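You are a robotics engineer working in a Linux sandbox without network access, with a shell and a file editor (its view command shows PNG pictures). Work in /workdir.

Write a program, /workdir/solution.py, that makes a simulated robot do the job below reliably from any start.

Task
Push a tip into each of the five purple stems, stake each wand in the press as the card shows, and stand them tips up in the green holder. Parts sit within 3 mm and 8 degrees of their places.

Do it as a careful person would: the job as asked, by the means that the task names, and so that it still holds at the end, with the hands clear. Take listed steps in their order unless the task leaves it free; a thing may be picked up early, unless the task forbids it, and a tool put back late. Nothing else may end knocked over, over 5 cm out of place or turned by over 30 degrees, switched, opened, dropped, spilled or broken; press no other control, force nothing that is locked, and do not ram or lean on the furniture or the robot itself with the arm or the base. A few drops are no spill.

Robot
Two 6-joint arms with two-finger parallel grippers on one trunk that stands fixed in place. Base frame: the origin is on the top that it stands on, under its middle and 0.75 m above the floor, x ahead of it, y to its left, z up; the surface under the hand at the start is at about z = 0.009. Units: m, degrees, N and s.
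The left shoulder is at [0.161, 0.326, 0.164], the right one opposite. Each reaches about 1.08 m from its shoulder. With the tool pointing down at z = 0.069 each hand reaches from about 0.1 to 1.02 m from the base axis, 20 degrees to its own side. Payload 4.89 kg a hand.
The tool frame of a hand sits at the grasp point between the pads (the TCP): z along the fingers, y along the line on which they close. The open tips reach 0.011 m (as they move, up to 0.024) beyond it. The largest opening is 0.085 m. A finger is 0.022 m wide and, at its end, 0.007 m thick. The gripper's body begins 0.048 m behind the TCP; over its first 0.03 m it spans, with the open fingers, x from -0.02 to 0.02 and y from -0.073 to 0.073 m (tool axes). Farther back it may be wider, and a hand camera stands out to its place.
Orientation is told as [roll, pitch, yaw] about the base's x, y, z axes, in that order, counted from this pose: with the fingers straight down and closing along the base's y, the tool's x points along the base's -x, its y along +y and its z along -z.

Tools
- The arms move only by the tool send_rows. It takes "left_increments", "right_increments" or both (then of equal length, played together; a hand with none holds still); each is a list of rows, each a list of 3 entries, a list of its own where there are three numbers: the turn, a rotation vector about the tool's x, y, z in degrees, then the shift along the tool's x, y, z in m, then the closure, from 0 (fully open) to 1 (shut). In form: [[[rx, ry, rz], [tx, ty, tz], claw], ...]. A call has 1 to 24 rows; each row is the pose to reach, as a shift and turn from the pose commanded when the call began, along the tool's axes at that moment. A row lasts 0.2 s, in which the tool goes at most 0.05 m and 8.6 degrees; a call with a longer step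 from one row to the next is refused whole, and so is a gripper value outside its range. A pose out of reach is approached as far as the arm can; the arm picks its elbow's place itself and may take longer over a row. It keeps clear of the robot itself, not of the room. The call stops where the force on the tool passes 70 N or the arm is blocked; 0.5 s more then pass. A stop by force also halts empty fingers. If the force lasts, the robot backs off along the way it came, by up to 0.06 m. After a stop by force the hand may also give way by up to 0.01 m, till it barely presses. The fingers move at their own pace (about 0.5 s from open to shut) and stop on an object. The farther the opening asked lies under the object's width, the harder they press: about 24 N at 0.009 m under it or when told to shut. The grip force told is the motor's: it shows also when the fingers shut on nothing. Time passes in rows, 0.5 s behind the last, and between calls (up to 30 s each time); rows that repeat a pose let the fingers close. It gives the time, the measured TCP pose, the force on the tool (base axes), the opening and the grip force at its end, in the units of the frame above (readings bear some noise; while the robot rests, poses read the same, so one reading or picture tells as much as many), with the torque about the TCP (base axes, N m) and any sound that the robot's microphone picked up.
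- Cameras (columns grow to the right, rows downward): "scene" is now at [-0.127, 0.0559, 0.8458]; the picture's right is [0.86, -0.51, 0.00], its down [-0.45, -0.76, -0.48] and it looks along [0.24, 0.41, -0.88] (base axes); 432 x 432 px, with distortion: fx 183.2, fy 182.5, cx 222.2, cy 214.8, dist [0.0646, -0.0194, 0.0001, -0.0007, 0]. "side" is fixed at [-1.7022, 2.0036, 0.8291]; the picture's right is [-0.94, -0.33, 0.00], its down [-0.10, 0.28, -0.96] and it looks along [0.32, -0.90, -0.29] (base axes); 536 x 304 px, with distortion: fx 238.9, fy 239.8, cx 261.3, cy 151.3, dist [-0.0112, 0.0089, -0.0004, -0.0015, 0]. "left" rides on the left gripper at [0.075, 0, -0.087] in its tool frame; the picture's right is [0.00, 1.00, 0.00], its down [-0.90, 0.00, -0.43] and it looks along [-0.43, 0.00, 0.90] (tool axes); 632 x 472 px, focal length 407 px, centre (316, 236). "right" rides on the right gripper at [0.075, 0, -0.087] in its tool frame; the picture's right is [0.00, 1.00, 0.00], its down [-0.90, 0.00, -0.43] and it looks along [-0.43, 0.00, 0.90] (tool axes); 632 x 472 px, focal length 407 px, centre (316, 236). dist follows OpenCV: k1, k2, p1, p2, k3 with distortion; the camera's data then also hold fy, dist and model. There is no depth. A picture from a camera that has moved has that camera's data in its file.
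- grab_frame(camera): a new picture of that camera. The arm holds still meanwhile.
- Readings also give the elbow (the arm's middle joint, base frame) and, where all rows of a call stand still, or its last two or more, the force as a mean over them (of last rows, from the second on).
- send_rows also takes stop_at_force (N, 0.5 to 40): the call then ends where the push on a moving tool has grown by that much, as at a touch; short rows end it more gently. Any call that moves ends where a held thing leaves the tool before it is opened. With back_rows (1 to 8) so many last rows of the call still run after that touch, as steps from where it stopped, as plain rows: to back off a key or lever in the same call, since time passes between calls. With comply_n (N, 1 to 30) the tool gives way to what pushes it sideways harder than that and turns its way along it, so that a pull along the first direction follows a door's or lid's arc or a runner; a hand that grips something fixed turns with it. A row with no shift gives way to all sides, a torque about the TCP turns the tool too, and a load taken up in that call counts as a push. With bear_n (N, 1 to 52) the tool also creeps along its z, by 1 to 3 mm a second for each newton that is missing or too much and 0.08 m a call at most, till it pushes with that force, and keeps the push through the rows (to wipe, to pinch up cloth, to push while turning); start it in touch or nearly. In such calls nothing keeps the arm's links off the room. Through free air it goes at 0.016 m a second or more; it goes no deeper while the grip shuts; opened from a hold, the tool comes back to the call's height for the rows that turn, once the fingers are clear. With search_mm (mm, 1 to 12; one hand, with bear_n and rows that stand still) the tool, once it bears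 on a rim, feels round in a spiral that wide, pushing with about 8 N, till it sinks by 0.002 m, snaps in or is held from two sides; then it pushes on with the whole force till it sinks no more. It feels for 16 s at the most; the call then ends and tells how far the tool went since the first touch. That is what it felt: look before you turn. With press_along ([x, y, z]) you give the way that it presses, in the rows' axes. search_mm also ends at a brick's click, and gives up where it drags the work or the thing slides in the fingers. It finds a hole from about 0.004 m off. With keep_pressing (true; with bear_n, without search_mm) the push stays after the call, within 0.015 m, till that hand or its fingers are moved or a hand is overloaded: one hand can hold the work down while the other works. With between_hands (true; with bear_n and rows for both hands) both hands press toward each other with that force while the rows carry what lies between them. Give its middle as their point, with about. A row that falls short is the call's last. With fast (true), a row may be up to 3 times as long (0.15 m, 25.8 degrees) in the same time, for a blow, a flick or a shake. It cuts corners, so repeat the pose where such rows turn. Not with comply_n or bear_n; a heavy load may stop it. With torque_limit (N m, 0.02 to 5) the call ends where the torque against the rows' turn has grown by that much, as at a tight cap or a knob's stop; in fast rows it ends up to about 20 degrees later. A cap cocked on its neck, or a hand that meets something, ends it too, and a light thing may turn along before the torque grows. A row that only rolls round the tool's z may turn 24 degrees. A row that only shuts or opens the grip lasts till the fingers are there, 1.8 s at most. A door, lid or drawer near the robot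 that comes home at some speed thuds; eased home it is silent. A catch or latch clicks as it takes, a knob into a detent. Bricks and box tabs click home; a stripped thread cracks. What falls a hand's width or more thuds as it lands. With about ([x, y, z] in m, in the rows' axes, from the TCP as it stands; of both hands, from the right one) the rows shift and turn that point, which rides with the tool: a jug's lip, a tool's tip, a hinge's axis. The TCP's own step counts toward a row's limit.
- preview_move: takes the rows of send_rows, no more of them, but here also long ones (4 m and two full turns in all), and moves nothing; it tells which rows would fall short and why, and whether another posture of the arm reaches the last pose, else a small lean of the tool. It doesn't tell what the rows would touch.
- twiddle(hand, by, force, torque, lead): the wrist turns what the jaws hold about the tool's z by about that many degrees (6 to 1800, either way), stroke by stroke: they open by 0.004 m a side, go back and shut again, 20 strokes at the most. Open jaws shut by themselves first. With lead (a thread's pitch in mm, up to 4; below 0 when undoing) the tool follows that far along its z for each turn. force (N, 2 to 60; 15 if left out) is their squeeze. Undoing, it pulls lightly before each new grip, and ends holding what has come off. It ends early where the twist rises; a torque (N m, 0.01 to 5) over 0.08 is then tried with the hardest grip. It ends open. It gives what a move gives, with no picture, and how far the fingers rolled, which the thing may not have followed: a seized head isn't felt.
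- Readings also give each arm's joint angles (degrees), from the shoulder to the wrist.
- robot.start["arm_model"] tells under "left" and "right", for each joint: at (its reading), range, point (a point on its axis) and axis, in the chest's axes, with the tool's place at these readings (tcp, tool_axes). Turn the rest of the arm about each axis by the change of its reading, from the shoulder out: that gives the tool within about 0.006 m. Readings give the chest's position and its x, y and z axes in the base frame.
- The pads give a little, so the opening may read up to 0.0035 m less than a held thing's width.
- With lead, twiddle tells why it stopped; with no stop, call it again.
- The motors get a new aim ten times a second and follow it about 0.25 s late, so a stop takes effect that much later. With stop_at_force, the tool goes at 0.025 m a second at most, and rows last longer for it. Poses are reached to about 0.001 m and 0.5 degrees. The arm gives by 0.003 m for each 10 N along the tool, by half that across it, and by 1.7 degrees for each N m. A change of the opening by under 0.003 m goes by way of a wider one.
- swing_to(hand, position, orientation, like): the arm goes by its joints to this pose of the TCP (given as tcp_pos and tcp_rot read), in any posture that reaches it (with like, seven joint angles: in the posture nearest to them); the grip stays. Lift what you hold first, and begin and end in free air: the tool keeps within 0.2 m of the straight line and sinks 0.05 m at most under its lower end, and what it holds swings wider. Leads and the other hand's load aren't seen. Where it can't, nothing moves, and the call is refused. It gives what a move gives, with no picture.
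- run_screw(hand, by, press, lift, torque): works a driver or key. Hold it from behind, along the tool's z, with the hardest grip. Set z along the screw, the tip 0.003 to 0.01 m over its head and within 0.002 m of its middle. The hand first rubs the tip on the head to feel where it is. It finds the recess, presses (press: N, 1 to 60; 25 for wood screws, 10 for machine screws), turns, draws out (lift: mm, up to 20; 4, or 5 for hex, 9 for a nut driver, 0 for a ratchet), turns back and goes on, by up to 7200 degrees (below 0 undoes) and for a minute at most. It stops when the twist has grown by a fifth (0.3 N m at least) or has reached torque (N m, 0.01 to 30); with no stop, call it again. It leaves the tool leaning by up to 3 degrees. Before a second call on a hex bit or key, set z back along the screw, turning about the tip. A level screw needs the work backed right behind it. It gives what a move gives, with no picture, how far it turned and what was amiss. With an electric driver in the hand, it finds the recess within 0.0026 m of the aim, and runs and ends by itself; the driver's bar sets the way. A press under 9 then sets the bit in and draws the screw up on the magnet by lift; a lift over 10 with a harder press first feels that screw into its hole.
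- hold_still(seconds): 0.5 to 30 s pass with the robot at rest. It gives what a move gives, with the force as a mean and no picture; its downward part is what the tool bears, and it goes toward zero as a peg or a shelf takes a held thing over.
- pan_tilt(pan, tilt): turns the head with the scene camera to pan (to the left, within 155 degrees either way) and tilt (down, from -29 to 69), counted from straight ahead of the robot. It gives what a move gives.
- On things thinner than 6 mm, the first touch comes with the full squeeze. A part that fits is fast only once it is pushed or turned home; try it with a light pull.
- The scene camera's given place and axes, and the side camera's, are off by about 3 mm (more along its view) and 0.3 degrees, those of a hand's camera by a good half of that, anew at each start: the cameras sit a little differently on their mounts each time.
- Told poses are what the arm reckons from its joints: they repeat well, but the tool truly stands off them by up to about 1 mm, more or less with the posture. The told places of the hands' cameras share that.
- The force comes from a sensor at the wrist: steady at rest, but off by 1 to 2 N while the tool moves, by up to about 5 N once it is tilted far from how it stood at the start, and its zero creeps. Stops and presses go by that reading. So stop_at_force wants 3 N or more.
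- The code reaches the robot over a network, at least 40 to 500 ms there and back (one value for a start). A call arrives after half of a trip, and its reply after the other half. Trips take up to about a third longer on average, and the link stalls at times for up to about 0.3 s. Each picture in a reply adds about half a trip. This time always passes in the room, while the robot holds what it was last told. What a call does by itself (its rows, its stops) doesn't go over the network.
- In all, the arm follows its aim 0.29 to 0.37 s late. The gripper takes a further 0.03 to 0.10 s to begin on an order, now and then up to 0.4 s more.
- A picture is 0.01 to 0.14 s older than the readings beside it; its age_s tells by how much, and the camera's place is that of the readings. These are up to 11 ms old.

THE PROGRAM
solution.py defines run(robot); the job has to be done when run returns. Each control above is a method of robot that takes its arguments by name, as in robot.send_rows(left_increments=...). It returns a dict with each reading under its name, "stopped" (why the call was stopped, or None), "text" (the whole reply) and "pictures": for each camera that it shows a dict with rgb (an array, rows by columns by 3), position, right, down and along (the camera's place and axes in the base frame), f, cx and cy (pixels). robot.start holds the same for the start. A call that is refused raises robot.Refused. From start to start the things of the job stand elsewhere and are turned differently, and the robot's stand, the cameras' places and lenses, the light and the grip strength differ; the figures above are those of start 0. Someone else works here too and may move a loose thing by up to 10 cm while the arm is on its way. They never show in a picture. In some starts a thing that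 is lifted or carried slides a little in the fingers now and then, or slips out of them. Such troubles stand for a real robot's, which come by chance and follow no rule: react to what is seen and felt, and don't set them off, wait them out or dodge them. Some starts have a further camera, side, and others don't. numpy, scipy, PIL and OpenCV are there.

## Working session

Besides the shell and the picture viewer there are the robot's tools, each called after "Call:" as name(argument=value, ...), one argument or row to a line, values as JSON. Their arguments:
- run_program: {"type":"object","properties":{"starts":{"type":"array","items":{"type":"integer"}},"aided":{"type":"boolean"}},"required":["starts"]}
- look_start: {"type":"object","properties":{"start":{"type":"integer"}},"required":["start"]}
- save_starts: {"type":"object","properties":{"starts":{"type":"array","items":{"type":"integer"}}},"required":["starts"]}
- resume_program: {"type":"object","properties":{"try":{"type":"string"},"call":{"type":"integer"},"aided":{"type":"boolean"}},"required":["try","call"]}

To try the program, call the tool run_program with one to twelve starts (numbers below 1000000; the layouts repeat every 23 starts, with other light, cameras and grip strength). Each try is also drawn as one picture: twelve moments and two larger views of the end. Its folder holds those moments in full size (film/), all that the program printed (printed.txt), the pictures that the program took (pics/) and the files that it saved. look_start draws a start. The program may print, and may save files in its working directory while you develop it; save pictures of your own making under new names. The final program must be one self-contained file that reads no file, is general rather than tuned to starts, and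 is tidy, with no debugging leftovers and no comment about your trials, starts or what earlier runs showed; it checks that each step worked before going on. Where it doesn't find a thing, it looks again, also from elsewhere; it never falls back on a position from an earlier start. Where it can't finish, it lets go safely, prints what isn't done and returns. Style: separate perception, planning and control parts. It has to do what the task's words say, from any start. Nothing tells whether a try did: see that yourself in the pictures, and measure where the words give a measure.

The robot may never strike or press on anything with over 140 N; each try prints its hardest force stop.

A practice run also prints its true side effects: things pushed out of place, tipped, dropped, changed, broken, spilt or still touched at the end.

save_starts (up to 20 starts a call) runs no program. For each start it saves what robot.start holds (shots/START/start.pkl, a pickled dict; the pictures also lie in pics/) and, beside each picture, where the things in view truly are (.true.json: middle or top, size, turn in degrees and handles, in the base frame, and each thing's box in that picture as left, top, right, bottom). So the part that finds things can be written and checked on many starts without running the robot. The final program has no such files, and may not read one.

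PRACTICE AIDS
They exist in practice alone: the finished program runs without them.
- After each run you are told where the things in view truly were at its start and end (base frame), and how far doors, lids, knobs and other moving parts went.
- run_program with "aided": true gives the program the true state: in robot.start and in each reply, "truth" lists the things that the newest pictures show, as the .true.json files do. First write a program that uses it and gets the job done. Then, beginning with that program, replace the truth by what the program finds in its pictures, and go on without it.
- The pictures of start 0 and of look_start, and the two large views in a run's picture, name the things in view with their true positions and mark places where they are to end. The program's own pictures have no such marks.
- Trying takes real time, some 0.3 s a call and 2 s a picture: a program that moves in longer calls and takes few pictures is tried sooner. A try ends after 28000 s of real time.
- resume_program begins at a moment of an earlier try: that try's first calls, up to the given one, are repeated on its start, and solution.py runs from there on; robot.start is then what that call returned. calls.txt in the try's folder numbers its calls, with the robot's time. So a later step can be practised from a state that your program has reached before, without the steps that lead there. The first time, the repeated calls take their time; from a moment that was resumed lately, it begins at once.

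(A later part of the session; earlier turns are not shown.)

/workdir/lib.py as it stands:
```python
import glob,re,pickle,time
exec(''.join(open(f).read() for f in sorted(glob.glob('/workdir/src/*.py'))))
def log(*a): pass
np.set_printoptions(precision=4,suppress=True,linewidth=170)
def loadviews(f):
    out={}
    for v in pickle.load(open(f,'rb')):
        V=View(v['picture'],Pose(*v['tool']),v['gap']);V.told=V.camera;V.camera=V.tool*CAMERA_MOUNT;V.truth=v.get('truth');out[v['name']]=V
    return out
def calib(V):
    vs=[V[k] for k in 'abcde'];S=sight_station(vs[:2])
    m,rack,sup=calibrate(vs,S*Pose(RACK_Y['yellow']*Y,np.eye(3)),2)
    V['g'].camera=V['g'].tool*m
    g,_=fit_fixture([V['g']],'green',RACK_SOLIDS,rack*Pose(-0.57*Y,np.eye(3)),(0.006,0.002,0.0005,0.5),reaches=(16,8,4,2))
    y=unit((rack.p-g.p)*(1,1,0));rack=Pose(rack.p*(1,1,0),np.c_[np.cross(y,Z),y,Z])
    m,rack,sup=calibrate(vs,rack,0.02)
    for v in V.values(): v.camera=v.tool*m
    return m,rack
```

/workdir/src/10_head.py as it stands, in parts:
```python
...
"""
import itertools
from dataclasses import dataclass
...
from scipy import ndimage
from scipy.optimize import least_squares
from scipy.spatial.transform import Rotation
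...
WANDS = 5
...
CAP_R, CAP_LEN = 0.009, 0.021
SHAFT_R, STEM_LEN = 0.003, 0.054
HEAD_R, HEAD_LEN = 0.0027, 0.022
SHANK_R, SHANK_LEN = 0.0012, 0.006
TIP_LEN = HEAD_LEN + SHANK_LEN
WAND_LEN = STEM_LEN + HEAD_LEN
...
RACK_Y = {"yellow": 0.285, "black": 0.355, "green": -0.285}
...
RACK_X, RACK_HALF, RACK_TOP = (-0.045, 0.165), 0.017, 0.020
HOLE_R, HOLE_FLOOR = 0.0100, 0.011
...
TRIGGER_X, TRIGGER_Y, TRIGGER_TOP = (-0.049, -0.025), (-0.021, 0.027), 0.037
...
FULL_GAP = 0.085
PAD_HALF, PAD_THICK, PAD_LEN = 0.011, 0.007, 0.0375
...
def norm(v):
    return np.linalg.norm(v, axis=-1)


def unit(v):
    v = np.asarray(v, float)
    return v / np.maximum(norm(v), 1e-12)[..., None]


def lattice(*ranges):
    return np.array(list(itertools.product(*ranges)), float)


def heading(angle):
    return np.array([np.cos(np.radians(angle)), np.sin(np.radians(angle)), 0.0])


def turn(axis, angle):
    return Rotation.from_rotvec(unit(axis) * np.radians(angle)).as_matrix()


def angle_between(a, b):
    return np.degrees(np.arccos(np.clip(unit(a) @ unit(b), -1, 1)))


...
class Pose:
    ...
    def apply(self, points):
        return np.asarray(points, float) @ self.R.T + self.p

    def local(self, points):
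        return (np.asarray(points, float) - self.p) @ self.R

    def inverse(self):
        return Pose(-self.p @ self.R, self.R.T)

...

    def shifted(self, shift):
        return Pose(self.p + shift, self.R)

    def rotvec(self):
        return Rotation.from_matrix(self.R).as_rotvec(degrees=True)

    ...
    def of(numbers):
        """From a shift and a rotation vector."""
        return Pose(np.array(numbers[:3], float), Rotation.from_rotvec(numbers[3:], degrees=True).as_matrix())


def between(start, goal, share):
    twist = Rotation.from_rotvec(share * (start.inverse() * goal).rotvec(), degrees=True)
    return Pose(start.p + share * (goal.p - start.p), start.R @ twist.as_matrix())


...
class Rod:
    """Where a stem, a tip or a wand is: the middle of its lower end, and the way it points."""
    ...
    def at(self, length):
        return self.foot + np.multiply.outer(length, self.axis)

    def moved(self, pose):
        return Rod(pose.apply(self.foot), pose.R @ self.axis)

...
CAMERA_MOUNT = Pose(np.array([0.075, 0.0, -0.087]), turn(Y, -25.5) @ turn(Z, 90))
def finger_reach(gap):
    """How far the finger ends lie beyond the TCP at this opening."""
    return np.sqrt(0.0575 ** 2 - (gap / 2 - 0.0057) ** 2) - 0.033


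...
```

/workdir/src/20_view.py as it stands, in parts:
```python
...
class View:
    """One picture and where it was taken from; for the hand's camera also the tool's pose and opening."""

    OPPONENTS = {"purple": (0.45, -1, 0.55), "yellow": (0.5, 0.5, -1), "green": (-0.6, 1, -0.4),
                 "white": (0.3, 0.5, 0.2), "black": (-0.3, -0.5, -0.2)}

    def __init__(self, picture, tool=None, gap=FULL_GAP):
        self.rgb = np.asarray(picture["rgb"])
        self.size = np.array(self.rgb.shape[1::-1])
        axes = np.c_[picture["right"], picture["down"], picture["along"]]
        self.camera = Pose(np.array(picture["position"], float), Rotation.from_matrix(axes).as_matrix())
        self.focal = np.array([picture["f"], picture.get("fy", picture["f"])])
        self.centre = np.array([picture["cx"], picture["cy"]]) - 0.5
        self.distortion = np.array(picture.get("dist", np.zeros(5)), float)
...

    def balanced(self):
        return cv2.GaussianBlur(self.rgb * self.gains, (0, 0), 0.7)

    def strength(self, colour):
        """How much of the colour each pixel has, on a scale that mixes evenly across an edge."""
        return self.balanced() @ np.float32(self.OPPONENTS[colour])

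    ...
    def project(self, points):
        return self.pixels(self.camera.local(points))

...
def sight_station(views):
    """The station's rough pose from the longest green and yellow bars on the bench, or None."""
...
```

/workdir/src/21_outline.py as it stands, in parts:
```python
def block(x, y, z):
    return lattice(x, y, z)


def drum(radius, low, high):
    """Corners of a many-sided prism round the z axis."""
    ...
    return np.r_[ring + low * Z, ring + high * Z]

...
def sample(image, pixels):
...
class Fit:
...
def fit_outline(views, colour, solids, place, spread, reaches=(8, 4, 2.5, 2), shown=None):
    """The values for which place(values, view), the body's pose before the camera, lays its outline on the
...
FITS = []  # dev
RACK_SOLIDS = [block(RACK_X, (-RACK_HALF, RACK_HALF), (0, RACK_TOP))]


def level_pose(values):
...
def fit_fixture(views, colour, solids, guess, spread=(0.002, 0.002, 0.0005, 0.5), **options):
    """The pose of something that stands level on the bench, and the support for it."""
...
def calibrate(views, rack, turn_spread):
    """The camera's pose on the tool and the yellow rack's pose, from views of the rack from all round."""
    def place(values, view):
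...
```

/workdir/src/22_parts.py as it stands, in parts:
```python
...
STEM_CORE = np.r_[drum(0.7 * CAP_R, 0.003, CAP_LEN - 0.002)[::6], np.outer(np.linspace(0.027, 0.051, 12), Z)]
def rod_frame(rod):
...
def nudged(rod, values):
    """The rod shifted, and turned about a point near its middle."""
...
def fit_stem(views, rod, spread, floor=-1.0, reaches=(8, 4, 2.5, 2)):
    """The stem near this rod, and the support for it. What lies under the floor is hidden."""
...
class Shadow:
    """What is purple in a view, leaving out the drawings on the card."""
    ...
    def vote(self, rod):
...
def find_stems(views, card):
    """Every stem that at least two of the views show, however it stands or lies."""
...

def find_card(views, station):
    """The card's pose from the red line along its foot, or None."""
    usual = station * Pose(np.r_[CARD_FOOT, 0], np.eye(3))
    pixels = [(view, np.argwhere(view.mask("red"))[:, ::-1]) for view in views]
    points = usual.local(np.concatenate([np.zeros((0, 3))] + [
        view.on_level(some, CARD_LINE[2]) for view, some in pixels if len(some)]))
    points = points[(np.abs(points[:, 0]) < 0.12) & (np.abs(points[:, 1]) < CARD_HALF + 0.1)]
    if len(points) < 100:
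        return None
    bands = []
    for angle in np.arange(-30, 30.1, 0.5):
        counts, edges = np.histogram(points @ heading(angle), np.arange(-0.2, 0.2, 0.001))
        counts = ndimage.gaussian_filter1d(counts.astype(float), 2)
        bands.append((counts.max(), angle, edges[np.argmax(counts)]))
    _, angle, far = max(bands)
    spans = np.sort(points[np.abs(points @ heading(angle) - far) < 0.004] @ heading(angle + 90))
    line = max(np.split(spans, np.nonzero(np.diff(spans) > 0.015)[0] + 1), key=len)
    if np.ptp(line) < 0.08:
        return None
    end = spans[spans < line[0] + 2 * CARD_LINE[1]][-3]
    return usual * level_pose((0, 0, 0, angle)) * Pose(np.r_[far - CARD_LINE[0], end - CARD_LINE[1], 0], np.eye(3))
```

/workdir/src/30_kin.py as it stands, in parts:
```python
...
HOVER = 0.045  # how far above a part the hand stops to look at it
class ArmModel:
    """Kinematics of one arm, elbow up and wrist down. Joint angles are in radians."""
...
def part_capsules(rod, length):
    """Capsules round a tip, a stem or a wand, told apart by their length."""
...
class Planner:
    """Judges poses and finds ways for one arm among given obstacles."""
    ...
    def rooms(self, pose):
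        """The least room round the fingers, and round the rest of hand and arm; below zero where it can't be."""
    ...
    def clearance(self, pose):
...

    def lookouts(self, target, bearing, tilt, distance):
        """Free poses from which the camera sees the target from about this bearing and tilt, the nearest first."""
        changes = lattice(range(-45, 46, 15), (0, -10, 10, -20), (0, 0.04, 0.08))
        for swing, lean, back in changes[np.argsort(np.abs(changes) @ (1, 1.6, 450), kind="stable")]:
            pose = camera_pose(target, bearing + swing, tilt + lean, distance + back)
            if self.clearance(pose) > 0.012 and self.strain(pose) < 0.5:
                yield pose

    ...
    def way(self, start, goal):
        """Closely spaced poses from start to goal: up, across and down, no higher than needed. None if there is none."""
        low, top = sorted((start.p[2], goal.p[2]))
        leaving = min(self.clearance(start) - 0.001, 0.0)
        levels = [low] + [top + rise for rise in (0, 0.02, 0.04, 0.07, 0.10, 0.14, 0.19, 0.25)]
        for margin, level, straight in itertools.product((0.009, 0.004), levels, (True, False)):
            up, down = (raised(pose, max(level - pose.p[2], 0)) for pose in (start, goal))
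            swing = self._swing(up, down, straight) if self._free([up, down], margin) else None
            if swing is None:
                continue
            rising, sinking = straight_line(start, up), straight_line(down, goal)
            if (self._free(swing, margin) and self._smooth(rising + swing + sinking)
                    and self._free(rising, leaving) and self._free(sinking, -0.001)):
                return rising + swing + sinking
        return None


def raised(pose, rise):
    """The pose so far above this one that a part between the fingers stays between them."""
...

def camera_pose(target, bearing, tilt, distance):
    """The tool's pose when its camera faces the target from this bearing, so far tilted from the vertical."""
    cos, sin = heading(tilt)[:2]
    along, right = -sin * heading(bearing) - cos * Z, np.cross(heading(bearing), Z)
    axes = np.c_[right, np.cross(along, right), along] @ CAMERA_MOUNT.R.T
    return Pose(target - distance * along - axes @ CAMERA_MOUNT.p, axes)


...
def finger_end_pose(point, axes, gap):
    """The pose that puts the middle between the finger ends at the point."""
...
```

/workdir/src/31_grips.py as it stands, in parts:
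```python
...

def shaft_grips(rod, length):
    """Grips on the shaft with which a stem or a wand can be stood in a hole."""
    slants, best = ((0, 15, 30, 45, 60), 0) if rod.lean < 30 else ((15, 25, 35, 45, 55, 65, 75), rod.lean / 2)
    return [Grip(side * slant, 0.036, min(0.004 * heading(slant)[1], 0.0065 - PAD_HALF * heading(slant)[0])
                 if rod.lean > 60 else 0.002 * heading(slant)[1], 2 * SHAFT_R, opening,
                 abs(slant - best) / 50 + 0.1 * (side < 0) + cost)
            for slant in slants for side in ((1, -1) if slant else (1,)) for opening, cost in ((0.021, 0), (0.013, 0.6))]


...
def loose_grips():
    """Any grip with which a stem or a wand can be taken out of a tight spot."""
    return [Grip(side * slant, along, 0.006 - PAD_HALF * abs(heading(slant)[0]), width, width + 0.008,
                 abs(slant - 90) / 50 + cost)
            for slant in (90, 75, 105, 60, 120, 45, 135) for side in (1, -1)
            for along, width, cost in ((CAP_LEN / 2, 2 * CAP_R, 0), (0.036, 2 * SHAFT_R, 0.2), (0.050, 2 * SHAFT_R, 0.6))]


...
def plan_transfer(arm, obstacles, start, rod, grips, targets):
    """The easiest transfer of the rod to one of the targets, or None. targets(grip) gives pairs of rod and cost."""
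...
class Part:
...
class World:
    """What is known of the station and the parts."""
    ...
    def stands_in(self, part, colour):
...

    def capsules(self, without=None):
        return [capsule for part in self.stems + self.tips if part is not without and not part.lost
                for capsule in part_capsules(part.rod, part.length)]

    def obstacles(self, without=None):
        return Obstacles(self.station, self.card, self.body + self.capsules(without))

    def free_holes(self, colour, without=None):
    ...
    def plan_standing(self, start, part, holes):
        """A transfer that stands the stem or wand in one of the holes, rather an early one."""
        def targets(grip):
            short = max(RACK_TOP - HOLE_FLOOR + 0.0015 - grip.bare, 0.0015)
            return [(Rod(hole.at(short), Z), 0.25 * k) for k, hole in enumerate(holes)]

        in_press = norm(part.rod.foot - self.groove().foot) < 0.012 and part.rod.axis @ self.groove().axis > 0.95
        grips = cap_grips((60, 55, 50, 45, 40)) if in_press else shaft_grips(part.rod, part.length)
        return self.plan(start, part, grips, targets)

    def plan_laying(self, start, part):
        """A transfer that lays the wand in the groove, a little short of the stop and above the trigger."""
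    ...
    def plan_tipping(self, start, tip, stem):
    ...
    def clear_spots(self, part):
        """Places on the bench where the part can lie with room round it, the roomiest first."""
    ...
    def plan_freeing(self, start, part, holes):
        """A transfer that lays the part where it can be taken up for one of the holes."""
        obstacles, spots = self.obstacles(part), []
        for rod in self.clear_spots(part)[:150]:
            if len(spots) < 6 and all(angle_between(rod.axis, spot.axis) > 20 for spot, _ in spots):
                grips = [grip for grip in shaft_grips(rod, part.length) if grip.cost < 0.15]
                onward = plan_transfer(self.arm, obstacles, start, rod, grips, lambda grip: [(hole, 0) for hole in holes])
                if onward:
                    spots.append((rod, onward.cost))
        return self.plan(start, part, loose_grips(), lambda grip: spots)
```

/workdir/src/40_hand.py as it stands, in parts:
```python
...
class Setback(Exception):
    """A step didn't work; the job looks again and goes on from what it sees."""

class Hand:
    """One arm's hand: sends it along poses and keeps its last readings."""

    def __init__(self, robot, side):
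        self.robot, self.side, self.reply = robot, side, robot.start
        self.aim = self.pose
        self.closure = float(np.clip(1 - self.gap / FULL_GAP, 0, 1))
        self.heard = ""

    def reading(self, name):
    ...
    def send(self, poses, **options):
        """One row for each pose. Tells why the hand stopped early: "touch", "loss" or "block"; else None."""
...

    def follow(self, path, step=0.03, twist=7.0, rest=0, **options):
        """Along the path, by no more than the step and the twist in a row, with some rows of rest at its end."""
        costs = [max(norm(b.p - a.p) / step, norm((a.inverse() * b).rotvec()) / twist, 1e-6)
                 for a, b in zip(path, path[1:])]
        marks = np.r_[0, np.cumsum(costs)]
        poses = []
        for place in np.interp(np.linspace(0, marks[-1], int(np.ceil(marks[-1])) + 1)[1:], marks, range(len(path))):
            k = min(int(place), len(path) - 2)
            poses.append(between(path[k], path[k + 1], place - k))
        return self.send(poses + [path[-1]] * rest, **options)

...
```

```bash
cd /workdir && python3 - <<'E'
s=open('/workdir/src/30_kin.py').read()
s=s.replace("return rising + swing + sinking","return [rising, swing, sinking]").replace('"""Closely spaced poses from start to goal: up, across and down, no higher than needed. None if there is none."""','"""Three legs of poses from start to goal: up, across and down, no higher than needed. None if there is none."""')
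open('/workdir/src/30_kin.py','w').write(s)

s=open('/workdir/src/31_grips.py').read()
s=s.replace("for slant in (90, 75, 105, 60, 120, 45, 135) for side","for slant in (90, 75, 105, 60, 120, 45, 130, 140, 150, 180) for side")
s=s.replace("def shaft_grips(rod, length)","def shaft_grips(rod)").replace("shaft_grips(part.rod, part.length)","shaft_grips(part.rod)").replace("shaft_grips(rod, part.length)","shaft_grips(rod)")
s=s.replace('''    def capsules(self, without=None):
        return [capsule for part in self.stems + self.tips if part is not without and not part.lost''','''    def in_press(self, part):
        groove = self.groove()
        return norm(part.rod.foot - groove.foot) < 0.012 and angle_between(part.rod.axis, groove.axis) < 12

    def capsules(self, *without):
        return [capsule for part in self.stems + self.tips if part not in without and not part.lost''')
s=s.replace("def obstacles(self, without=None)","def obstacles(self, *without)").replace("self.card, self.body + self.capsules(without)","self.card, self.body + self.capsules(*without)")
s=s.replace('''        in_press = norm(part.rod.foot - self.groove().foot) < 0.012 and part.rod.axis @ self.groove().axis > 0.95
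''','').replace("if in_press else","if self.in_press(part) else")
s=s.rstrip()+'''

    def plan_racking(self, start, loose):
        """Which of the loose stems to move next, and how. Those in tight spots go first, while there is most room."""
        for part in loose:
            holes = self.free_holes("yellow", part)
            if part.rod.lean > 30 and not plan_transfer(self.arm, self.obstacles(*loose), start, part.rod,
                                                        shaft_grips(part.rod), lambda grip: [(hole, 0) for hole in holes]):
                transfer = self.plan_freeing(start, part, holes)
                if transfer:
                    return part, transfer
        awkward = []
        for part in sorted(loose, key=lambda part: -part.rod.lean):
            transfer = self.plan_standing(start, part, self.free_holes("yellow", part))
            if transfer and transfer.cost < 1.2:
                return part, transfer
            awkward += [(part, transfer)] if transfer else []
        if awkward:
            return min(awkward, key=lambda choice: choice[1].cost)
        for part in loose:
            transfer = self.plan_freeing(start, part, self.free_holes("yellow", part))
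            if transfer:
                return part, transfer
        return loose[0], None


'''
open('/workdir/src/31_grips.py','w').write(s)

s=open('/workdir/src/40_hand.py').read()
a=s.index('    def follow');b=s.index('    def shift')
s=s[:a]+'''    def follow(self, legs):
        """Through free air along the legs, easing into and out of each, and to rest."""
        return self.send([pose for leg in legs for pose in spaced(leg, 0.035, 8.0, eased=True)] + [legs[-1][-1]] * 2)

    def move(self, pose, step=0.012, rest=0, **options):
        """Straight to the pose, by no more than the step in a row, with some rows of rest at the end."""
        return self.send(spaced([self.aim, pose], step, 4.0) + [pose] * rest, **options)

'''+s[b:]
s=s[:s.index('    def look')].rstrip()+'\n\n\n'
s=s.replace('class Hand:','''def spaced(path, step, twist, eased=False):
    """Poses along the path that lie no more than the step and the twist apart."""
    costs = [max(norm(b.p - a.p) / step, norm((a.inverse() * b).rotvec()) / twist, 1e-9) for a, b in zip(path, path[1:])]
    marks = np.r_[0, np.cumsum(costs)]
    strides = np.ones(int(np.ceil(marks[-1])))
    if eased and marks[-1] > 0.2:
        strides = np.r_[0.4, strides[1:], 0.5, 0.2]
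    places = np.interp(np.cumsum(strides) / strides.sum() * marks[-1], marks, range(len(path)))
    return [between(path[k], path[k + 1], place - k) for place in places for k in [min(int(place), len(path) - 2)]]


class Hand:''')
open('/workdir/src/40_hand.py','w').write(s)

s=open('/workdir/src/20_view.py').read()
s=s.replace(''',
                 "white": (0.3, 0.5, 0.2), "black"''',''',
                 "black"''')
s=s.replace('''        return self.balanced() @ np''','''        if colour == "white":
            return self.balanced().min(-1)
        return self.balanced() @ np''')
s=s.replace('''    def balanced(self):''','''    def from_tool(self):
        """The same view in the tool's frame."""
        view = copy.copy(self)
        view.tool, view.camera = Pose.of(np.zeros(6)), self.tool.inverse() * self.camera
        return view

    def balanced(self):''')
open('/workdir/src/20_view.py','w').write(s)
s=open('/workdir/src/10_head.py').read()
s=s.replace("import itertools","import copy\nimport itertools").replace("import least_squares","import linear_sum_assignment")
open('/workdir/src/10_head.py','w').write(s)
s=open('/workdir/src/21_outline.py').read()
s=s.replace("(0, RACK_TOP))]\n","(0, RACK_TOP))]\nTRIGGER_SOLIDS = [block(TRIGGER_X, TRIGGER_Y, (TRIGGER_TOP - 0.004, TRIGGER_TOP))]\n")
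s+='''def fixture_shift(view, station, name):
    """How far a rack or the press seems to lie off its place in this view; the arm's posture makes the difference."""
    spread = (0.001, 0.001, 0.00002, 0.01)
    if name == "press":
        guess = station
        pose, support = fit_fixture([view], "black", TRIGGER_SOLIDS, guess, spread, reaches=(5, 3, 2),
                                    shown=lambda points: points[:, 2] > TRIGGER_TOP - 1e-4)
    else:
        guess = station * Pose(RACK_Y[name] * Y, np.eye(3))
        pose, support = fit_fixture([view], name, RACK_SOLIDS, guess, spread, reaches=(5, 3, 2))
    log("   shift", name, ((pose.p - guess.p) * 1000).round(2), round(support, 2))  # dev
    return (pose.p - guess.p) * (support > 0.45 and norm(pose.p - guess.p) < 0.002)


'''
open('/workdir/src/21_outline.py','w').write(s)

s=open('/workdir/src/22_parts.py').read()
s=s.replace('def find_card','''def refit_stem(view, card, rod, floor):
    """The stem as this one view shows it, if it is still about where it was; else None."""
    turning = 3 if rod.lean > 30 else 0.01
    found, support = fit_stem([view], rod, (0.001, 0.001, 0.00002, 0.02, 0.02, turning), floor)
    core = rod_frame(found).apply(STEM_CORE)
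    votes = Shadow(view, card).votes(core[core[:, 2] > floor])
    log("   refit", ((found.foot - rod.foot) * 1000).round(2), round(support, 2), votes.mean().round(2))  # dev
    return found if support > 0.4 and votes.mean() > 0.3 else None


def fit_held_stem(view, hold):
    """Where the stem is between the fingers, in the tool's frame, or None if it isn't to be seen there."""
    view = view.from_tool()
    found, support = fit_stem([view], hold, (0.0001, 0.0005, 0.0001, 0.3, 0.1, 0.3), reaches=(5, 3, 2))
    log("   held", ((found.foot - hold.foot) * 1000).round(2), round(angle_between(found.axis, hold.axis), 1), round(support, 2))  # dev
    if support > 0.8:
        return found
    mask, grasp = view.mask("purple").astype(np.float32), (finger_reach(view.gap) - 0.008) * Z
    guesses = [Rod(hold.foot - grasp, hold.axis).moved(Pose(grasp + (x, 0, z), turn(Y, angle)))
               for x, z, angle in lattice(*[np.arange(-0.012, 0.0121, 0.003)] * 2, range(-40, 41, 8))]
    rim = np.r_[drum(CAP_R + 0.002, -0.002, CAP_LEN + 0.002)[::3]]
    scores = [2 * sample(mask, view.project(rod_frame(rod).apply(STEM_CORE))).mean()
              - sample(mask, view.project(rod_frame(rod).apply(rim))).mean() * 0.3 for rod in guesses]
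    fits = [fit_stem([view], guess, (0.002, 0.0005, 0.002, 0.3, 5, 0.3))
            for guess in [hold] + [guesses[k] for k in np.argsort(scores)[-12:]]]
    slid, better = max(fits, key=lambda fit: fit[1])
    log("   slid", ((slid.foot - hold.foot) * 1000).round(2), round(angle_between(slid.axis, hold.axis), 1), round(better, 2))  # dev
    if better > support + 0.08:
        found, support = slid, better
    return found if support > 0.4 else None


TIP_SOLIDS = [drum(SHANK_R, 0, SHANK_LEN), drum(HEAD_R, SHANK_LEN, TIP_LEN - 0.001)]


def fit_tip(views, rod, spread, floor=-1.0):
    fit = fit_outline(views, "white", TIP_SOLIDS,
                      lambda values, view: view.camera.inverse() * rod_frame(nudged(rod, values)),
                      spread, (4, 2.5, 2), lambda points: rod_frame(rod).apply(points)[:, 2] > floor)
    return nudged(rod, fit.values), fit.support


def find_card''')
open('/workdir/src/22_parts.py','w').write(s)
E
cat > src/41_mover.py <<'E'
class Mover:
    """Moves the hand, with what it holds, among the things of the world, and takes its pictures."""

    def __init__(self, hand, world):
        self.hand, self.world = hand, world
        self.mount = CAMERA_MOUNT
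        self.part = self.hold = None

    def planner(self, gap=None):
        load = part_capsules(self.hold, self.part.length) if self.part else ()
        return Planner(self.world.arm, self.world.obstacles(self.part), self.hand.gap if gap is None else gap, load)

    def check(self, stop):
        """Passes a touch on, and raises a setback if the part has left the fingers or the arm was blocked."""
        if self.part and (stop == "loss" or self.hand.gap < 0.0015):
            self.forget()
            raise Setback("the part slipped out of the fingers")
        if stop == "block":
            raise Setback("the arm was blocked")
        return stop == "touch"

    def forget(self):
        self.part.rod, self.part.lost = self.hold.moved(self.hand.pose), True
        self.part = self.hold = None

    def reach(self, goal):
        """Goes to the pose if there is a free way to it."""
        legs = self.planner().way(self.hand.aim, goal)
        if legs:
            self.check(self.hand.follow(legs))
        return bool(legs)

    def go(self, goal):
        if not self.reach(goal):
            raise Setback("there is no free way")

    def move(self, pose, **options):
        return self.check(self.hand.move(pose, **options))

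    def rise(self, height, **options):
        return self.move(raised(self.hand.aim, height), **options)

    def foot(self):
        """Where the lower end of the held part is."""
        return self.hand.pose.apply(self.hold.foot)

    def line_up(self, pose):
        """Comes down to the pose, always in the same way, till the joints' friction is made up for."""
        goal = pose.apply(self.hold.foot)
        for _ in range(4):
            start = pose.shifted((0.001, 0.001, 0.004))
            rows = spaced([self.hand.aim, start], 0.012, 4.0) + [start] + spaced([start, pose], 0.002, 4.0) + [pose]
            self.check(self.hand.send(rows))
            miss = goal - self.foot()
            log("   line", (miss * 1000).round(2))  # dev
            if norm(miss[:2]) < 0.0004:
                break
            pose = pose.shifted(0.85 * miss)

    def look(self):
        picture = self.hand.robot.grab_frame(camera=self.hand.side)["pictures"][self.hand.side]
        view = View(picture, self.hand.pose, self.hand.gap)
        view.camera = view.tool * self.mount
        record(self, picture, view)  # dev
        return view

    def look_at(self, target, bearing, tilt, distance):
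        """A list with one view of a point of the station, or an empty one where the arm finds no pose for it."""
        station = self.world.station
        poses = self.planner().lookouts(station.apply(target), bearing + station.rotvec()[2], tilt, distance)
        return [self.look()] if any(self.reach(pose) for pose in itertools.islice(poses, 5)) else []


class Surveyor:
    """Takes the views from which the station, the camera's mount and the parts are found."""

    # Each look is a point of the station, and the camera's bearing, tilt and distance from it.
    ROUND = [((0.08, 0.30, 0.02), 180, 25, 0.30), ((0.06, 0.29, 0.02), 135, 42, 0.21), ((0.03, 0.30, 0.02), 90, 25, 0.28),
             ((0.03, 0.30, 0.02), 0, 25, 0.27), ((0.05, 0.31, 0.02), -90, 25, 0.27)]
    GREEN = ((0.06, -0.285, 0.02), 90, 25, 0.22)

    def __init__(self, mover):
        self.mover, self.world = mover, mover.world

    def survey(self):
        mover, world = self.mover, self.world
        mover.hand.grip(FULL_GAP)
        green = mover.look_at(*self.GREEN)
        views = [view for look in self.ROUND for view in mover.look_at(*look)]
        world.station = sight_station(green + views) or world.station
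        rack = self._calibrate(views, green, world.rack("yellow"), 2.0)
        holder, support = fit_fixture(green, "green", RACK_SOLIDS, world.rack("green"), (0.006, 0.003, 0.0005, 0.5),
                                      reaches=(16, 8, 4, 2)) if green else (None, 0)
        if support < 0.5:
            raise Setback("the green holder isn't to be seen")
        left = unit((rack.p - holder.p) * (1, 1, 0))
        self._calibrate(views, green, Pose(rack.p * (1, 1, 0), np.c_[np.cross(left, Z), left, Z]), 0.02)
        world.card = find_card(views, world.station) or world.card
        world.tips = [Part(hole, TIP_LEN) for hole in world.holes("black")]
        for tip in world.tips:
            tip.rod, support = fit_tip(views, tip.rod, (0.0001, 0.0001, 0.00001, 0.2, 0.2, 0.01), RACK_TOP + 0.001)
            log("   tip", tip.rod.foot.round(4), tip.rod.axis.round(3), round(support, 2))  # dev
            tip.lost = support < 0.3
        self.update_stems(views)

    def _calibrate(self, views, others, rack, turn_spread):
        mount, rack, support = calibrate(views, rack, turn_spread) if len(views) > 2 else (None, None, 0)
        if support < 0.6:
            raise Setback("the yellow rack isn't to be seen")
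        log("calibrated", rack.p.round(4), round(support, 2), ((CAMERA_MOUNT.inverse() * mount).p * 1000).round(2))  # dev
        self.mover.mount, self.world.station = mount, rack * Pose(-RACK_Y["yellow"] * Y, np.eye(3))
        for view in views + others:
            view.camera = view.tool * mount
        return rack

    def update_stems(self, views):
        """Matches the stems in these views with the known ones."""
        world = self.world
        found, shadows = find_stems(views, world.card), [Shadow(view, world.card) for view in views]
        for part in world.stems:
            same = [rod for rod in found if norm(rod.at(CAP_LEN / 2) - part.rod.at(CAP_LEN / 2)) < CAP_R]
            if same and not part.lost:
                part.rod = same[0]
                found.remove(same[0])
            elif sum(shadow.vote(part.rod) for shadow in shadows) < -1.2:
                part.lost = True
        lost = [part for part in world.stems if part.lost]
        distances = np.array([[norm(rod.foot - part.rod.foot) for rod in found] for part in lost])
        pairs = list(zip(*linear_sum_assignment(distances.reshape(len(lost), len(found)))))
        for row, column in pairs:
            lost[row].rod, lost[row].lost = found[column], False
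        fresh = [rod for column, rod in enumerate(found) if column not in [pair[1] for pair in pairs]]
        world.stems += [Part(rod, STEM_LEN) for rod in fresh[:WANDS - len(world.stems)]]

    def search_stems(self):
        """Looks over the bench, beginning where a lost stem was last, till all five are known."""
        world = self.world
        spots = [(x, y, 0.01) for y in (0.30, 0.15, 0.0, -0.15, -0.30) for x in (-0.10, 0.04, 0.18)]
        last = [world.station.local(part.rod.foot) * (1, 1, 0) + 0.01 * Z for part in world.stems if part.lost]
        spots = last + sorted(spots, key=lambda spot: norm(spot - last[0])) if last else spots
        for spot in spots:
            views = []
            for bearing, tilt in ((0, 15), (70, 30), (-70, 30)):
                if sum(not part.lost for part in world.stems) == WANDS:
                    return
                if self.mover.hand.gap < 0.08:
                    self.mover.open_wide()
                views += self.mover.look_at(spot, bearing, tilt, 0.26)
                if len(views) > 1:
                    self.update_stems(views)


E
python3 - <<'E'
s=open('/workdir/src/41_mover.py').read()
s=s.replace('''    def foot(self):''','''    def open_wide(self):
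        """Rises till there is room to open the fingers fully, and opens them."""
        planner = self.planner(FULL_GAP)
        poses = [raised(self.hand.aim, rise) for rise in np.arange(0, 0.16, 0.02)]
        self.go(next((pose for pose in poses if planner.clearance(pose) > 0.01 and pose.p[2] > 0.11), poses[-1]))
        self.hand.grip(FULL_GAP)

    def foot(self):''')
open('/workdir/src/41_mover.py','w').write(s)
E
cat > src/42_skills.py <<'E'
class Handler:
    """Takes parts up and puts them in their places. Each step checks its outcome and raises a setback if it failed."""

    def __init__(self, mover):
        self.mover, self.hand, self.world = mover, mover.hand, mover.world

    def see(self, part, rod):
        """Looks whether the stem is at this rod and notes where exactly. Gives the view."""
        view = self.mover.look()
        racked = rod.lean < 30 and rod.foot[2] > HOLE_FLOOR / 2
        found = refit_stem(view, self.world.card, rod, RACK_TOP + 0.002 if racked else -1.0)
        part.rod, part.lost = found or rod, found is None
        if part.lost:
            raise Setback("a stem isn't where it should be")
        return view

    def pick(self, part, transfer):
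        mover, hand, grip, planned = self.mover, self.hand, transfer.grip, part.rod
        log("pick", planned.foot.round(3), planned.axis.round(2), grip, "->", transfer.target.foot.round(3), round(transfer.cost, 2))  # dev
        if abs(hand.gap - grip.opening) > 0.001:
            hand.grip(grip.opening)
        mover.go(raised(transfer.pick, HOVER))
        if part.length == TIP_LEN:
            self.see_tip(part)
        else:
            self.see(part, planned)
        pose = carried(transfer.pick, planned, part.rod)
        mover.move(raised(pose, 0.03))
        if mover.move(pose, step=0.005, rest=1, stop_at_force=6):
            mover.rise(HOVER)
            part.lost = True
            raise Setback("the fingers met something on their way down")
        hand.grip(0)
        log("   gap", hand.gap, ((hand.pose.p - pose.p) * 1000).round(2))  # dev
        if not -0.002 < hand.gap - grip.width < 0.003:
            hand.grip(grip.opening)
            mover.rise(HOVER)
            part.lost = True
            raise Setback("the fingers didn't get the part")
        hold = part.rod.moved(hand.pose.inverse())
        mover.part, mover.hold = part, Rod(hold.foot * (1, 0, 1), unit(hold.axis * (1, 0, 1)))
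        mover.check(hand.send([raised(hand.aim, rise) for rise in (0.002, 0.005, 0.009, 0.014, 0.022, 0.03)]))

    def see_tip(self, tip):
        view = self.mover.look()
        found, support = fit_tip([view], tip.rod, (0.0003, 0.0003, 0.00001, 0.1, 0.1, 0.01), RACK_TOP + 0.001)
        log("   see tip", ((found.foot - tip.rod.foot) * 1000).round(2), round(support, 2))  # dev

    def bring(self, transfer, height):
        """Carries the held stem to so far above its target and sees how it sits in the fingers. Gives the view."""
        mover = self.mover
        mover.go(raised(transfer.place, height))
        view = mover.look()
        hold = fit_held_stem(view, mover.hold)
        if hold is None:
            raise Setback("the stem isn't to be seen between the fingers")
        mover.hold = hold
        return view

    def placing_pose(self, transfer, target):
        """The pose near the planned one that puts the part on the target, as it now sits in the fingers."""
        pose = carried(transfer.place, self.mover.hold.moved(transfer.place), target, transfer.place.R[:, 1])
        if min(self.mover.planner(transfer.grip.opening).rooms(pose)) < -0.0015:
            raise Setback("the part sits too badly in the fingers")
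        return pose

    def release(self, opening):
        self.hand.grip(opening)
        self.mover.forget()
        self.mover.check(self.hand.send(
            [raised(self.hand.aim, rise) for rise in (0.004, 0.012, 0.024, 0.036, HOVER, HOVER, HOVER)]))

    def stand(self, part, transfer, colour):
        """Stands the stem or wand in a hole of the rack."""
        mover = self.mover
        hole = min(self.world.holes(colour), key=lambda rod: norm(rod.foot - transfer.target.foot))
        self.pick(part, transfer)
        shift = fixture_shift(self.bring(transfer, 0.022), self.world.station, colour)
        target = Rod(transfer.target.foot + shift, Z)
        pose = self.placing_pose(transfer, target)
        above = (RACK_TOP + 0.002 - target.foot[2]) * Z
        for offset in probes(0.0012):
            mover.line_up(pose.shifted(above + offset))
            touched = mover.move(self.hand.aim.shifted((target.foot - mover.foot()) * Z), step=0.001, stop_at_force=4)
            log("   down", touched, ((mover.foot() - target.foot) * 1000).round(2), self.hand.force)  # dev
            if not touched or mover.foot()[2] < RACK_TOP - 0.003:
                break
        else:
            raise Setback("the cap doesn't go into the hole")
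        self.release(transfer.grip.opening)
        self.see(part, hole)
        if not self.world.stands_in(part, colour):
            part.lost = True
            raise Setback("the cap doesn't sit in the hole")

    def lay_aside(self, part, transfer):
        self.pick(part, transfer)
        self.bring(transfer, 0.025)
        self.mover.move(self.placing_pose(transfer, transfer.target), step=0.003, stop_at_force=4)
        self.release(transfer.grip.opening)
        self.see(part, Rod(transfer.target.foot - 0.001 * Z, transfer.target.axis))

    def push_tip(self, tip, stem, transfer):
        """Pushes the tip fully home in the stem."""
        mover, hand = self.mover, self.hand
        self.pick(tip, transfer)
        mover.go(raised(transfer.place, 0.022))
        self.see(stem, stem.rod)
        home = Rod(stem.rod.at(STEM_LEN - SHANK_LEN), Z)
        pose = self.placing_pose(transfer, home)
        hand.heard = ""
        for offset in probes(0.0009):
            mover.line_up(pose.shifted((SHANK_LEN + 0.002) * Z + offset))
            mover.look()  # dev
            touched = mover.move(hand.aim.shifted((home.at(0.0025) - mover.foot()) * Z), step=0.0007, stop_at_force=4.5)
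            log("   push", touched, ((mover.foot() - home.foot) * 1000).round(2), hand.force, hand.heard)  # dev
            if not touched or mover.foot()[2] < home.foot[2] + 0.004:
                break
        else:
            raise Setback("the tip doesn't go into the stem")
        touched = mover.move(hand.aim.shifted(-0.008 * Z), step=0.0007, stop_at_force=10)
        log("   home", touched, ((mover.foot() - home.foot) * 1000).round(2), hand.force, hand.heard)  # dev
        if "snap" not in hand.heard:
            raise Setback("the tip didn't snap home")
        self.release(transfer.grip.opening)
        self.world.tips.remove(tip)
        stem.length = WAND_LEN

    def lay_in_press(self, wand, transfer):
        """Lays the wand in the left groove and slides it forward till its tip meets the stop."""
        mover, hand, world = self.mover, self.hand, self.world
        self.pick(wand, transfer)
        shift = fixture_shift(self.bring(transfer, HOVER), world.station, "press")
        target = Rod(transfer.target.foot + shift, transfer.target.axis)
        mover.line_up(self.placing_pose(transfer, target).shifted(0.009 * Z))
        touched = mover.move(hand.aim.shifted((target.foot - mover.foot()) * Z), step=0.001, stop_at_force=3.5)
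        log("   lay", touched, ((mover.foot() - target.foot) * 1000).round(2), hand.force)  # dev
        if touched and mover.foot()[2] > target.foot[2] + 0.0015:
            raise Setback("the wand doesn't go into the groove")
        touched = mover.move(hand.aim.shifted(0.006 * target.axis), step=0.0005, stop_at_force=3)
        log("   stop", touched, ((mover.foot() - target.at(0.003)) * 1000).round(2), hand.force)  # dev
        self.release(transfer.grip.opening)

    def at_stop(self, wand):
        """Looks whether the wand lies in the groove with its tip at the stop."""
        groove = self.world.groove()
        view = self.see(wand, groove)
        foot = wand.rod.foot - fixture_shift(view, self.world.station, "press")
        log("   at stop", ((foot - groove.foot) * 1000).round(2), round(angle_between(wand.rod.axis, groove.axis), 1))  # dev
        return abs((foot - groove.foot) @ groove.axis) < 0.0012 and angle_between(wand.rod.axis, groove.axis) < 5

    def strike(self, wand):
        """Presses the free half of the trigger, once."""
        mover, hand = self.mover, self.hand
        axes = hand.aim.R
        spot = self.world.station.apply((np.mean(TRIGGER_X), TRIGGER_Y[0] + 0.009, TRIGGER_TOP))
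        pose = finger_end_pose(spot - PAD_HALF * axes[:, 0], axes, 0)
        hand.grip(0)
        mover.go(raised(pose, 0.006))
        hand.heard = ""
        touched = mover.move(raised(pose, -0.006), step=0.0007, stop_at_force=6)
        log("   strike", touched, ((hand.pose.p - pose.p) * 1000).round(2), hand.force, hand.heard)  # dev
        mover.look()  # dev
        wand.staked = "click" in hand.heard
        mover.check(hand.send([raised(pose, rise) for rise in (-0.002, -0.001, 0, 0.002, 0.01, 0.025, HOVER)]))
        if not wand.staked:
            raise Setback("the trigger didn't click")

    def put_down(self):
        """Sets whatever is held down gently, on a clear spot if one can be reached."""
        mover, hand = self.mover, self.hand
        mover.rise(0.03)
        lowest = min(mover.hold.moved(hand.aim).at(np.array([0, mover.part.length])), key=lambda point: point[2])
        for spot in self.world.clear_spots(mover.part)[:200:5]:
            if mover.reach(hand.aim.shifted(spot.at(0.015) + 0.02 * Z - lowest)):
                break
        mover.move(hand.aim.shifted(-0.06 * Z), step=0.002, stop_at_force=4)
        self.release(hand.gap + 0.012)


E
cat > src/50_job.py <<'E'
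# ======================================================================
# The job
# ======================================================================

class Job:
    PATIENCE = 6

    def __init__(self, robot):
        self.robot = robot
        self.hand, self.spare = Hand(robot, "left"), Hand(robot, "right")
        self.world = self.mover = self.surveyor = self.handler = None

    def park_spare_hand(self):
        """Takes the right hand out of the way. Gives capsules round that arm and the trunk."""
        start, spare = self.robot.start, self.spare
        base = np.array(start["arm_model"]["right"]["point"][0]) + start["chest position"]
        up = Pose(np.r_[spare.aim.p[:2], 0.40], spare.aim.R)
        spare.follow([[spare.aim, up], [up, Pose(np.r_[base[:2] + (0.32, -0.10), 0.40], up.R)]])
        head, tcp = np.array(start["pictures"]["scene"]["position"]), spare.pose.p
        return [(np.zeros(3), 0.2 * Z, 0.06), (-0.06 * X, head * (1, 0, 1), 0.07), (base * (1, 1, 0), base, 0.07),
                (base, base + 0.16 * unit(np.cross(Z, tcp - base)), 0.09), (tcp, tcp + 0.25 * Z, 0.1),
                (spare.reading("elbow"), tcp + 0.25 * Z, 0.1)]

    def find_station(self):
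        station = sight_station([View(self.robot.grab_frame(camera="scene")["pictures"]["scene"])])
        for pan in (45, 0, 80, -40):
            if station is None:
                self.robot.pan_tilt(pan=pan, tilt=58)
                station = sight_station([View(self.robot.grab_frame(camera=name)["pictures"][name])
                                         for name in ("scene", "left")])
        if station is None:
            raise Setback("the press and its racks aren't to be seen")
        return station

    def prepare(self):
        start = self.robot.start
        body = self.park_spare_hand()
        self.world = World(ArmModel(start["arm_model"]["left"], np.array(start["chest position"])), self.find_station(), body)
        self.mover = Mover(self.hand, self.world)
        self.surveyor, self.handler = Surveyor(self.mover), Handler(self.mover)
        self.surveyor.survey()
        self.surveyor.search_stems()

    def attempt(self, part, step, *details):
        """Does one step for the part. After a setback it frees the hand and looks where things are now."""
        try:
            step(part, *details)
        except Setback as setback:
            print(f"Setback: {setback}.")
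            part.setbacks += 1
            self.recover()

    def recover(self):
        with contextlib.suppress(Setback):
            if self.mover.part:
                self.handler.put_down()
        with contextlib.suppress(Setback):
            self.surveyor.search_stems()

    def waiting(self, condition):
        return [part for part in self.world.stems if not part.lost and part.setbacks < self.PATIENCE and condition(part)]

    def carry_out(self, part, transfer, colour):
        if transfer is None:
            raise Setback("no grip reaches a stem")
        if transfer.target.lean > 45:
            self.handler.lay_aside(part, transfer)
        else:
            self.handler.stand(part, transfer, colour)

    def stand(self, part, colour, holes):
        start = self.hand.aim
        self.carry_out(part, self.world.plan_standing(start, part, holes) or self.world.plan_freeing(start, part, holes), colour)

    def fit_tip(self, stem):
        tips = [tip for tip in self.world.tips if not tip.lost]
        for tip in sorted(tips, key=lambda tip: norm(tip.rod.foot - stem.rod.foot)):
            transfer = self.world.plan_tipping(self.hand.aim, tip, stem)
            if transfer:
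                return self.handler.push_tip(tip, stem, transfer)
        raise Setback("no tip is within reach")

    def advance_wand(self, wand):
        """Takes a wand one step on: into the press and through its stroke, or into the green holder."""
        world, handler = self.world, self.handler
        if wand.staked:
            return self.stand(wand, "green", world.free_holes("green", wand))
        transfer = world.plan_laying(self.hand.aim, wand)
        if transfer is None:
            return self.stand(wand, "yellow", world.free_holes("yellow")[::-1])
        handler.lay_in_press(wand, transfer)
        if not handler.at_stop(wand):
            raise Setback("the wand doesn't lie at the stop")
        handler.strike(wand)

    def work(self):
        world = self.world
        for _ in range(80):
            loose = self.waiting(lambda part: part.length == STEM_LEN and not world.stands_in(part, "yellow"))
            bare = self.waiting(lambda part: part.length == STEM_LEN)
            wands = self.waiting(lambda part: not (part.staked and world.stands_in(part, "green")))
            if loose:
                part, transfer = world.plan_racking(self.hand.aim, loose)
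                self.attempt(part, self.carry_out, transfer, "yellow")
            elif bare:
                self.attempt(min(bare, key=lambda part: norm(part.rod.foot - world.arm.base)), self.fit_tip)
            elif wands:
                self.attempt(max(wands, key=lambda part: (part.staked, world.in_press(part),
                                                          norm(part.rod.foot - world.arm.base))), self.advance_wand)
            else:
                break

    def inspect(self):
        self.mover.open_wide()
        self.surveyor.update_stems([view for bearing in (60, 120)
                                    for view in self.mover.look_at((0.06, RACK_Y["green"], 0.04), bearing, 35, 0.26)])

    def report(self):
        stems = self.world.stems if self.world else []
        done = sum(part.staked and self.world.stands_in(part, "green") for part in stems)
        if done == WANDS:
            print("All five wands are staked and stand in the green holder.")
        else:
            tipped, staked = sum(part.length == WAND_LEN for part in stems), sum(part.staked for part in stems)
            print(f"Not done: of five stems, {WANDS - tipped} lack a tip, {WANDS - staked} aren't staked "
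                  f"and {WANDS - done} don't stand in the green holder.")


def run(robot):
    job = Job(robot)
    try:
        job.prepare()
        job.work()
        job.inspect()
    except (Setback, robot.Refused) as trouble:
        print(f"Stopping: {trouble}.")
    job.report()
E
python3 - <<'E'
s=open('/workdir/src/10_head.py').read()
s=s.replace("import copy","import contextlib\nimport copy")
open('/workdir/src/10_head.py','w').write(s)
s=open('/workdir/src/30_kin.py').read()
s=s.replace('def camera_pose','''def carried(pose, rod, goal, hinge=None):
    """Where the pose gets to if it goes along with the rod to the goal, turned only about the hinge if there is one."""
    twist = np.cross(rod.axis, goal.axis)
    twist = twist if hinge is None else (twist @ hinge) * hinge
    axes = turn(twist, np.degrees(np.arctan2(norm(twist), rod.axis @ goal.axis)))
    return Pose(goal.foot + axes @ (pose.p - rod.foot), axes @ pose.R)


def probes(radius):
    """Level offsets at which to try a hole: none at first, then two rings."""
    return [np.zeros(3)] + [size * radius * heading(angle + 30 * size) for size in (1, 2) for angle in range(0, 360, 60)]


def camera_pose''')
open('/workdir/src/30_kin.py','w').write(s)
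E
cat > dev.py <<'E'
import pickle,time,traceback
_LOG=open('log.txt','w');_N=[0];_R=[None]
def log(*a):
    print('%6.1f'%(_R[0].clock if _R[0] else 0),*a,file=_LOG,flush=True)
class _Tap:
    def __init__(s,robot): s.r=robot;s.start=robot.start;s.Refused=robot.Refused;s.truth=None;s.clock=0;s.n=0
    def __getattr__(s,k):
        f=getattr(s.r,k)
        def call(**kw):
            r=f(**kw);s.n+=1;s.clock=r.get('clock',s.clock)
            if k=='grab_frame': s.truth=r.get('truth')
            if 'heard' in r['text'] and 'thud' in r['text']: log('THUD')
            return r
        return call
def record(mover,picture,view):
    tap=_R[0];w=mover.world;R=lambda r:None if r is None else (r.foot,r.axis)
    d=dict(picture={k:v for k,v in picture.items() if k!='rgb'},png=cv2.imencode('.png',picture['rgb'])[1],tool=(view.tool.p,view.tool.R),gap=view.gap,mount=(mover.mount.p,mover.mount.R),truth=tap.truth,hold=R(mover.hold),
      length=mover.part and mover.part.length,station=(w.station.p,w.station.R),card=(w.card.p,w.card.R),body=w.body,
      stems=[(R(p.rod),p.length,p.staked,p.lost) for p in w.stems],tips=[(R(p.rod),p.length,False,p.lost) for p in w.tips])
    pickle.dump(d,open('v%03d.pkl'%tap.n,'wb'))
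    o=''
    if tap.truth:
        if mover.part:
            tip=mover.part.length==TIP_LEN;c=mover.hold.moved(view.tool).at(0.014 if tip else 0.027)
            ts=[t for t in tap.truth if t['name']==('doe foot tip' if tip else 'purple stem')]
            if ts:
                t=min(ts,key=lambda t:norm(t['centre']-c));e=(t['centre']-c)*1000
                if norm(e)<25: o+=' TRUE held off %s tilt %s/%.0f%s'%(e.round(1),t.get('tilt'),mover.hold.moved(view.tool).lean,' SLIDE' if norm(e)>2 else '')
        o+=''.join(' %s=%s'%(t['name'][:5],t['now']) for t in tap.truth if t.get('moves')=='slides' and t['now']>0.0005)
    log('  view',tap.n,o)
_run=run
def run(robot):
    import builtins
    _R[0]=_Tap(robot);p=builtins.print
    def pr(*a,**k):
        p(*a,**k)
        if 'file' not in k: log('PRINT',*a)
    globals()['print']=pr
    try: _run(_R[0])
    except Exception: log(traceback.format_exc());raise
E
cat >> lib.py <<'E'
def loadv(f):
    d=pickle.load(open(f,'rb'));d['picture']['rgb']=cv2.imdecode(d['png'],1)
    V=View(d['picture'],Pose(*d['tool']),d['gap']);V.camera=V.tool*Pose(*d['mount']);V.truth=d['truth'];V.d=d
    V.hold=d['hold'] and Rod(*d['hold']);V.station=Pose(*d['station']);V.card=Pose(*d['card']);return V
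def loadw(V):
    A=ArmModel(pickle.load(open('/workdir/shots/0/start.pkl','rb'))['arm_model']['left'],np.array([0,0,0.164]))
    W=World(A,V.station,V.d['body']);W.card=V.card
    W.stems=[Part(Rod(*p[0]),*p[1:]) for p in V.d['stems']];W.tips=[Part(Rod(*p[0]),*p[1:]) for p in V.d['tips']];return W
E
python3 build.py dev.py; df -h /workdir | tail -1
```

```text
1738 lines
/dev/vda        252G  1.7G   80G   2% /
```

Call:
run_program(
  starts=[0],
  aided=true,
)

```text
start 0: the program ran to its end; ended at 766 s after 421 calls; force stops 0; side effects: none; picture: runs/013_start0/film.png
truly, at the start (base frame, m): purple stem middle [0.343, 0.783, 0.027], turned -85.0 degrees; staking card middle [0.591, 0.681, 0.12], turned -86.0 degrees; batch press air lever middle [0.486, 0.27, 0.044], turned to 0.0 degrees (shut 90.0, open 0.0); second light switch rocker middle [0.686, 0.736, 0.443], turned to 7.0 degrees (shut -7.0, open 7.0); light switch rocker middle [0.686, 0.764, 0.443], turned to 7.0 degrees (shut -7.0, open 7.0)
truly, at the end (base frame, m): batch press air lever middle [0.486, 0.27, 0.044], turned to 0.0 degrees (shut 90.0, open 0.0); batch press trigger middle [0.213, 0.473, 0.035], slid to -0.0 (shut 0.0, open 0.003)
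truly, parts that move: batch press air lever turns from 90 (shut) to 0 (open) degrees: 0 at the start, 0 to 0 on the way, 0 at the end; second light switch rocker turns from -7 (shut) to 7 (open) degrees: 7 at the start, 7 to 7 on the way, 7 at the end; light switch rocker turns from -7 (shut) to 7 (open) degrees: 7 at the start, 7 to 7 on the way, 7 at the end; batch press trigger slides from 0 (shut) to 3 (open) mm: -0 at the start, -0 to -0 on the way, -0 at the end; right staking pin slides from 0 (shut) to 6 (open) mm: -0 at the start, -0 to -0 on the way, -0 at the end
Setback: a stem isn't where it should be.
Setback: a stem isn't where it should be.
Setback: the fingers didn't get the part.
Setback: the fingers didn't get the part.
Setback: the fingers didn't get the part.
Setback: the fingers didn't get the part.
Setback: the fingers didn't get the part.
Setback: the fingers didn't get the part.
Setback: the fingers didn't get the part.
Setback: the fingers didn't get the part.
Setback: the fingers didn't get the part.
Setback: the fingers didn't get the part.
Setback: the fingers didn't get the part.
Setback: the fingers didn't get the part.
Setback: the fingers didn't get the part.
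Setback: the fingers didn't get the part.
Setback: the fingers didn't get the part.
Setback: no tip is within reach.
Setback: no tip is within reach.
Setback: no tip is within reach.
Setback: no tip is within reach.
Setback: no tip is within reach.
Setback: no tip is within reach.
Setback: no tip is within reach.
Setback: no tip is within reach.
Setback: a stem isn't where it should be.
Setback: a stem isn't where it should be.
Setback: the fingers didn't get the part.
Setback: the fingers didn't get the part.
Setback: the fingers didn't get the part.
Not done: of five stems, 4 lack a tip, 5 aren't staked and 5 don't stand in the green holder.
```

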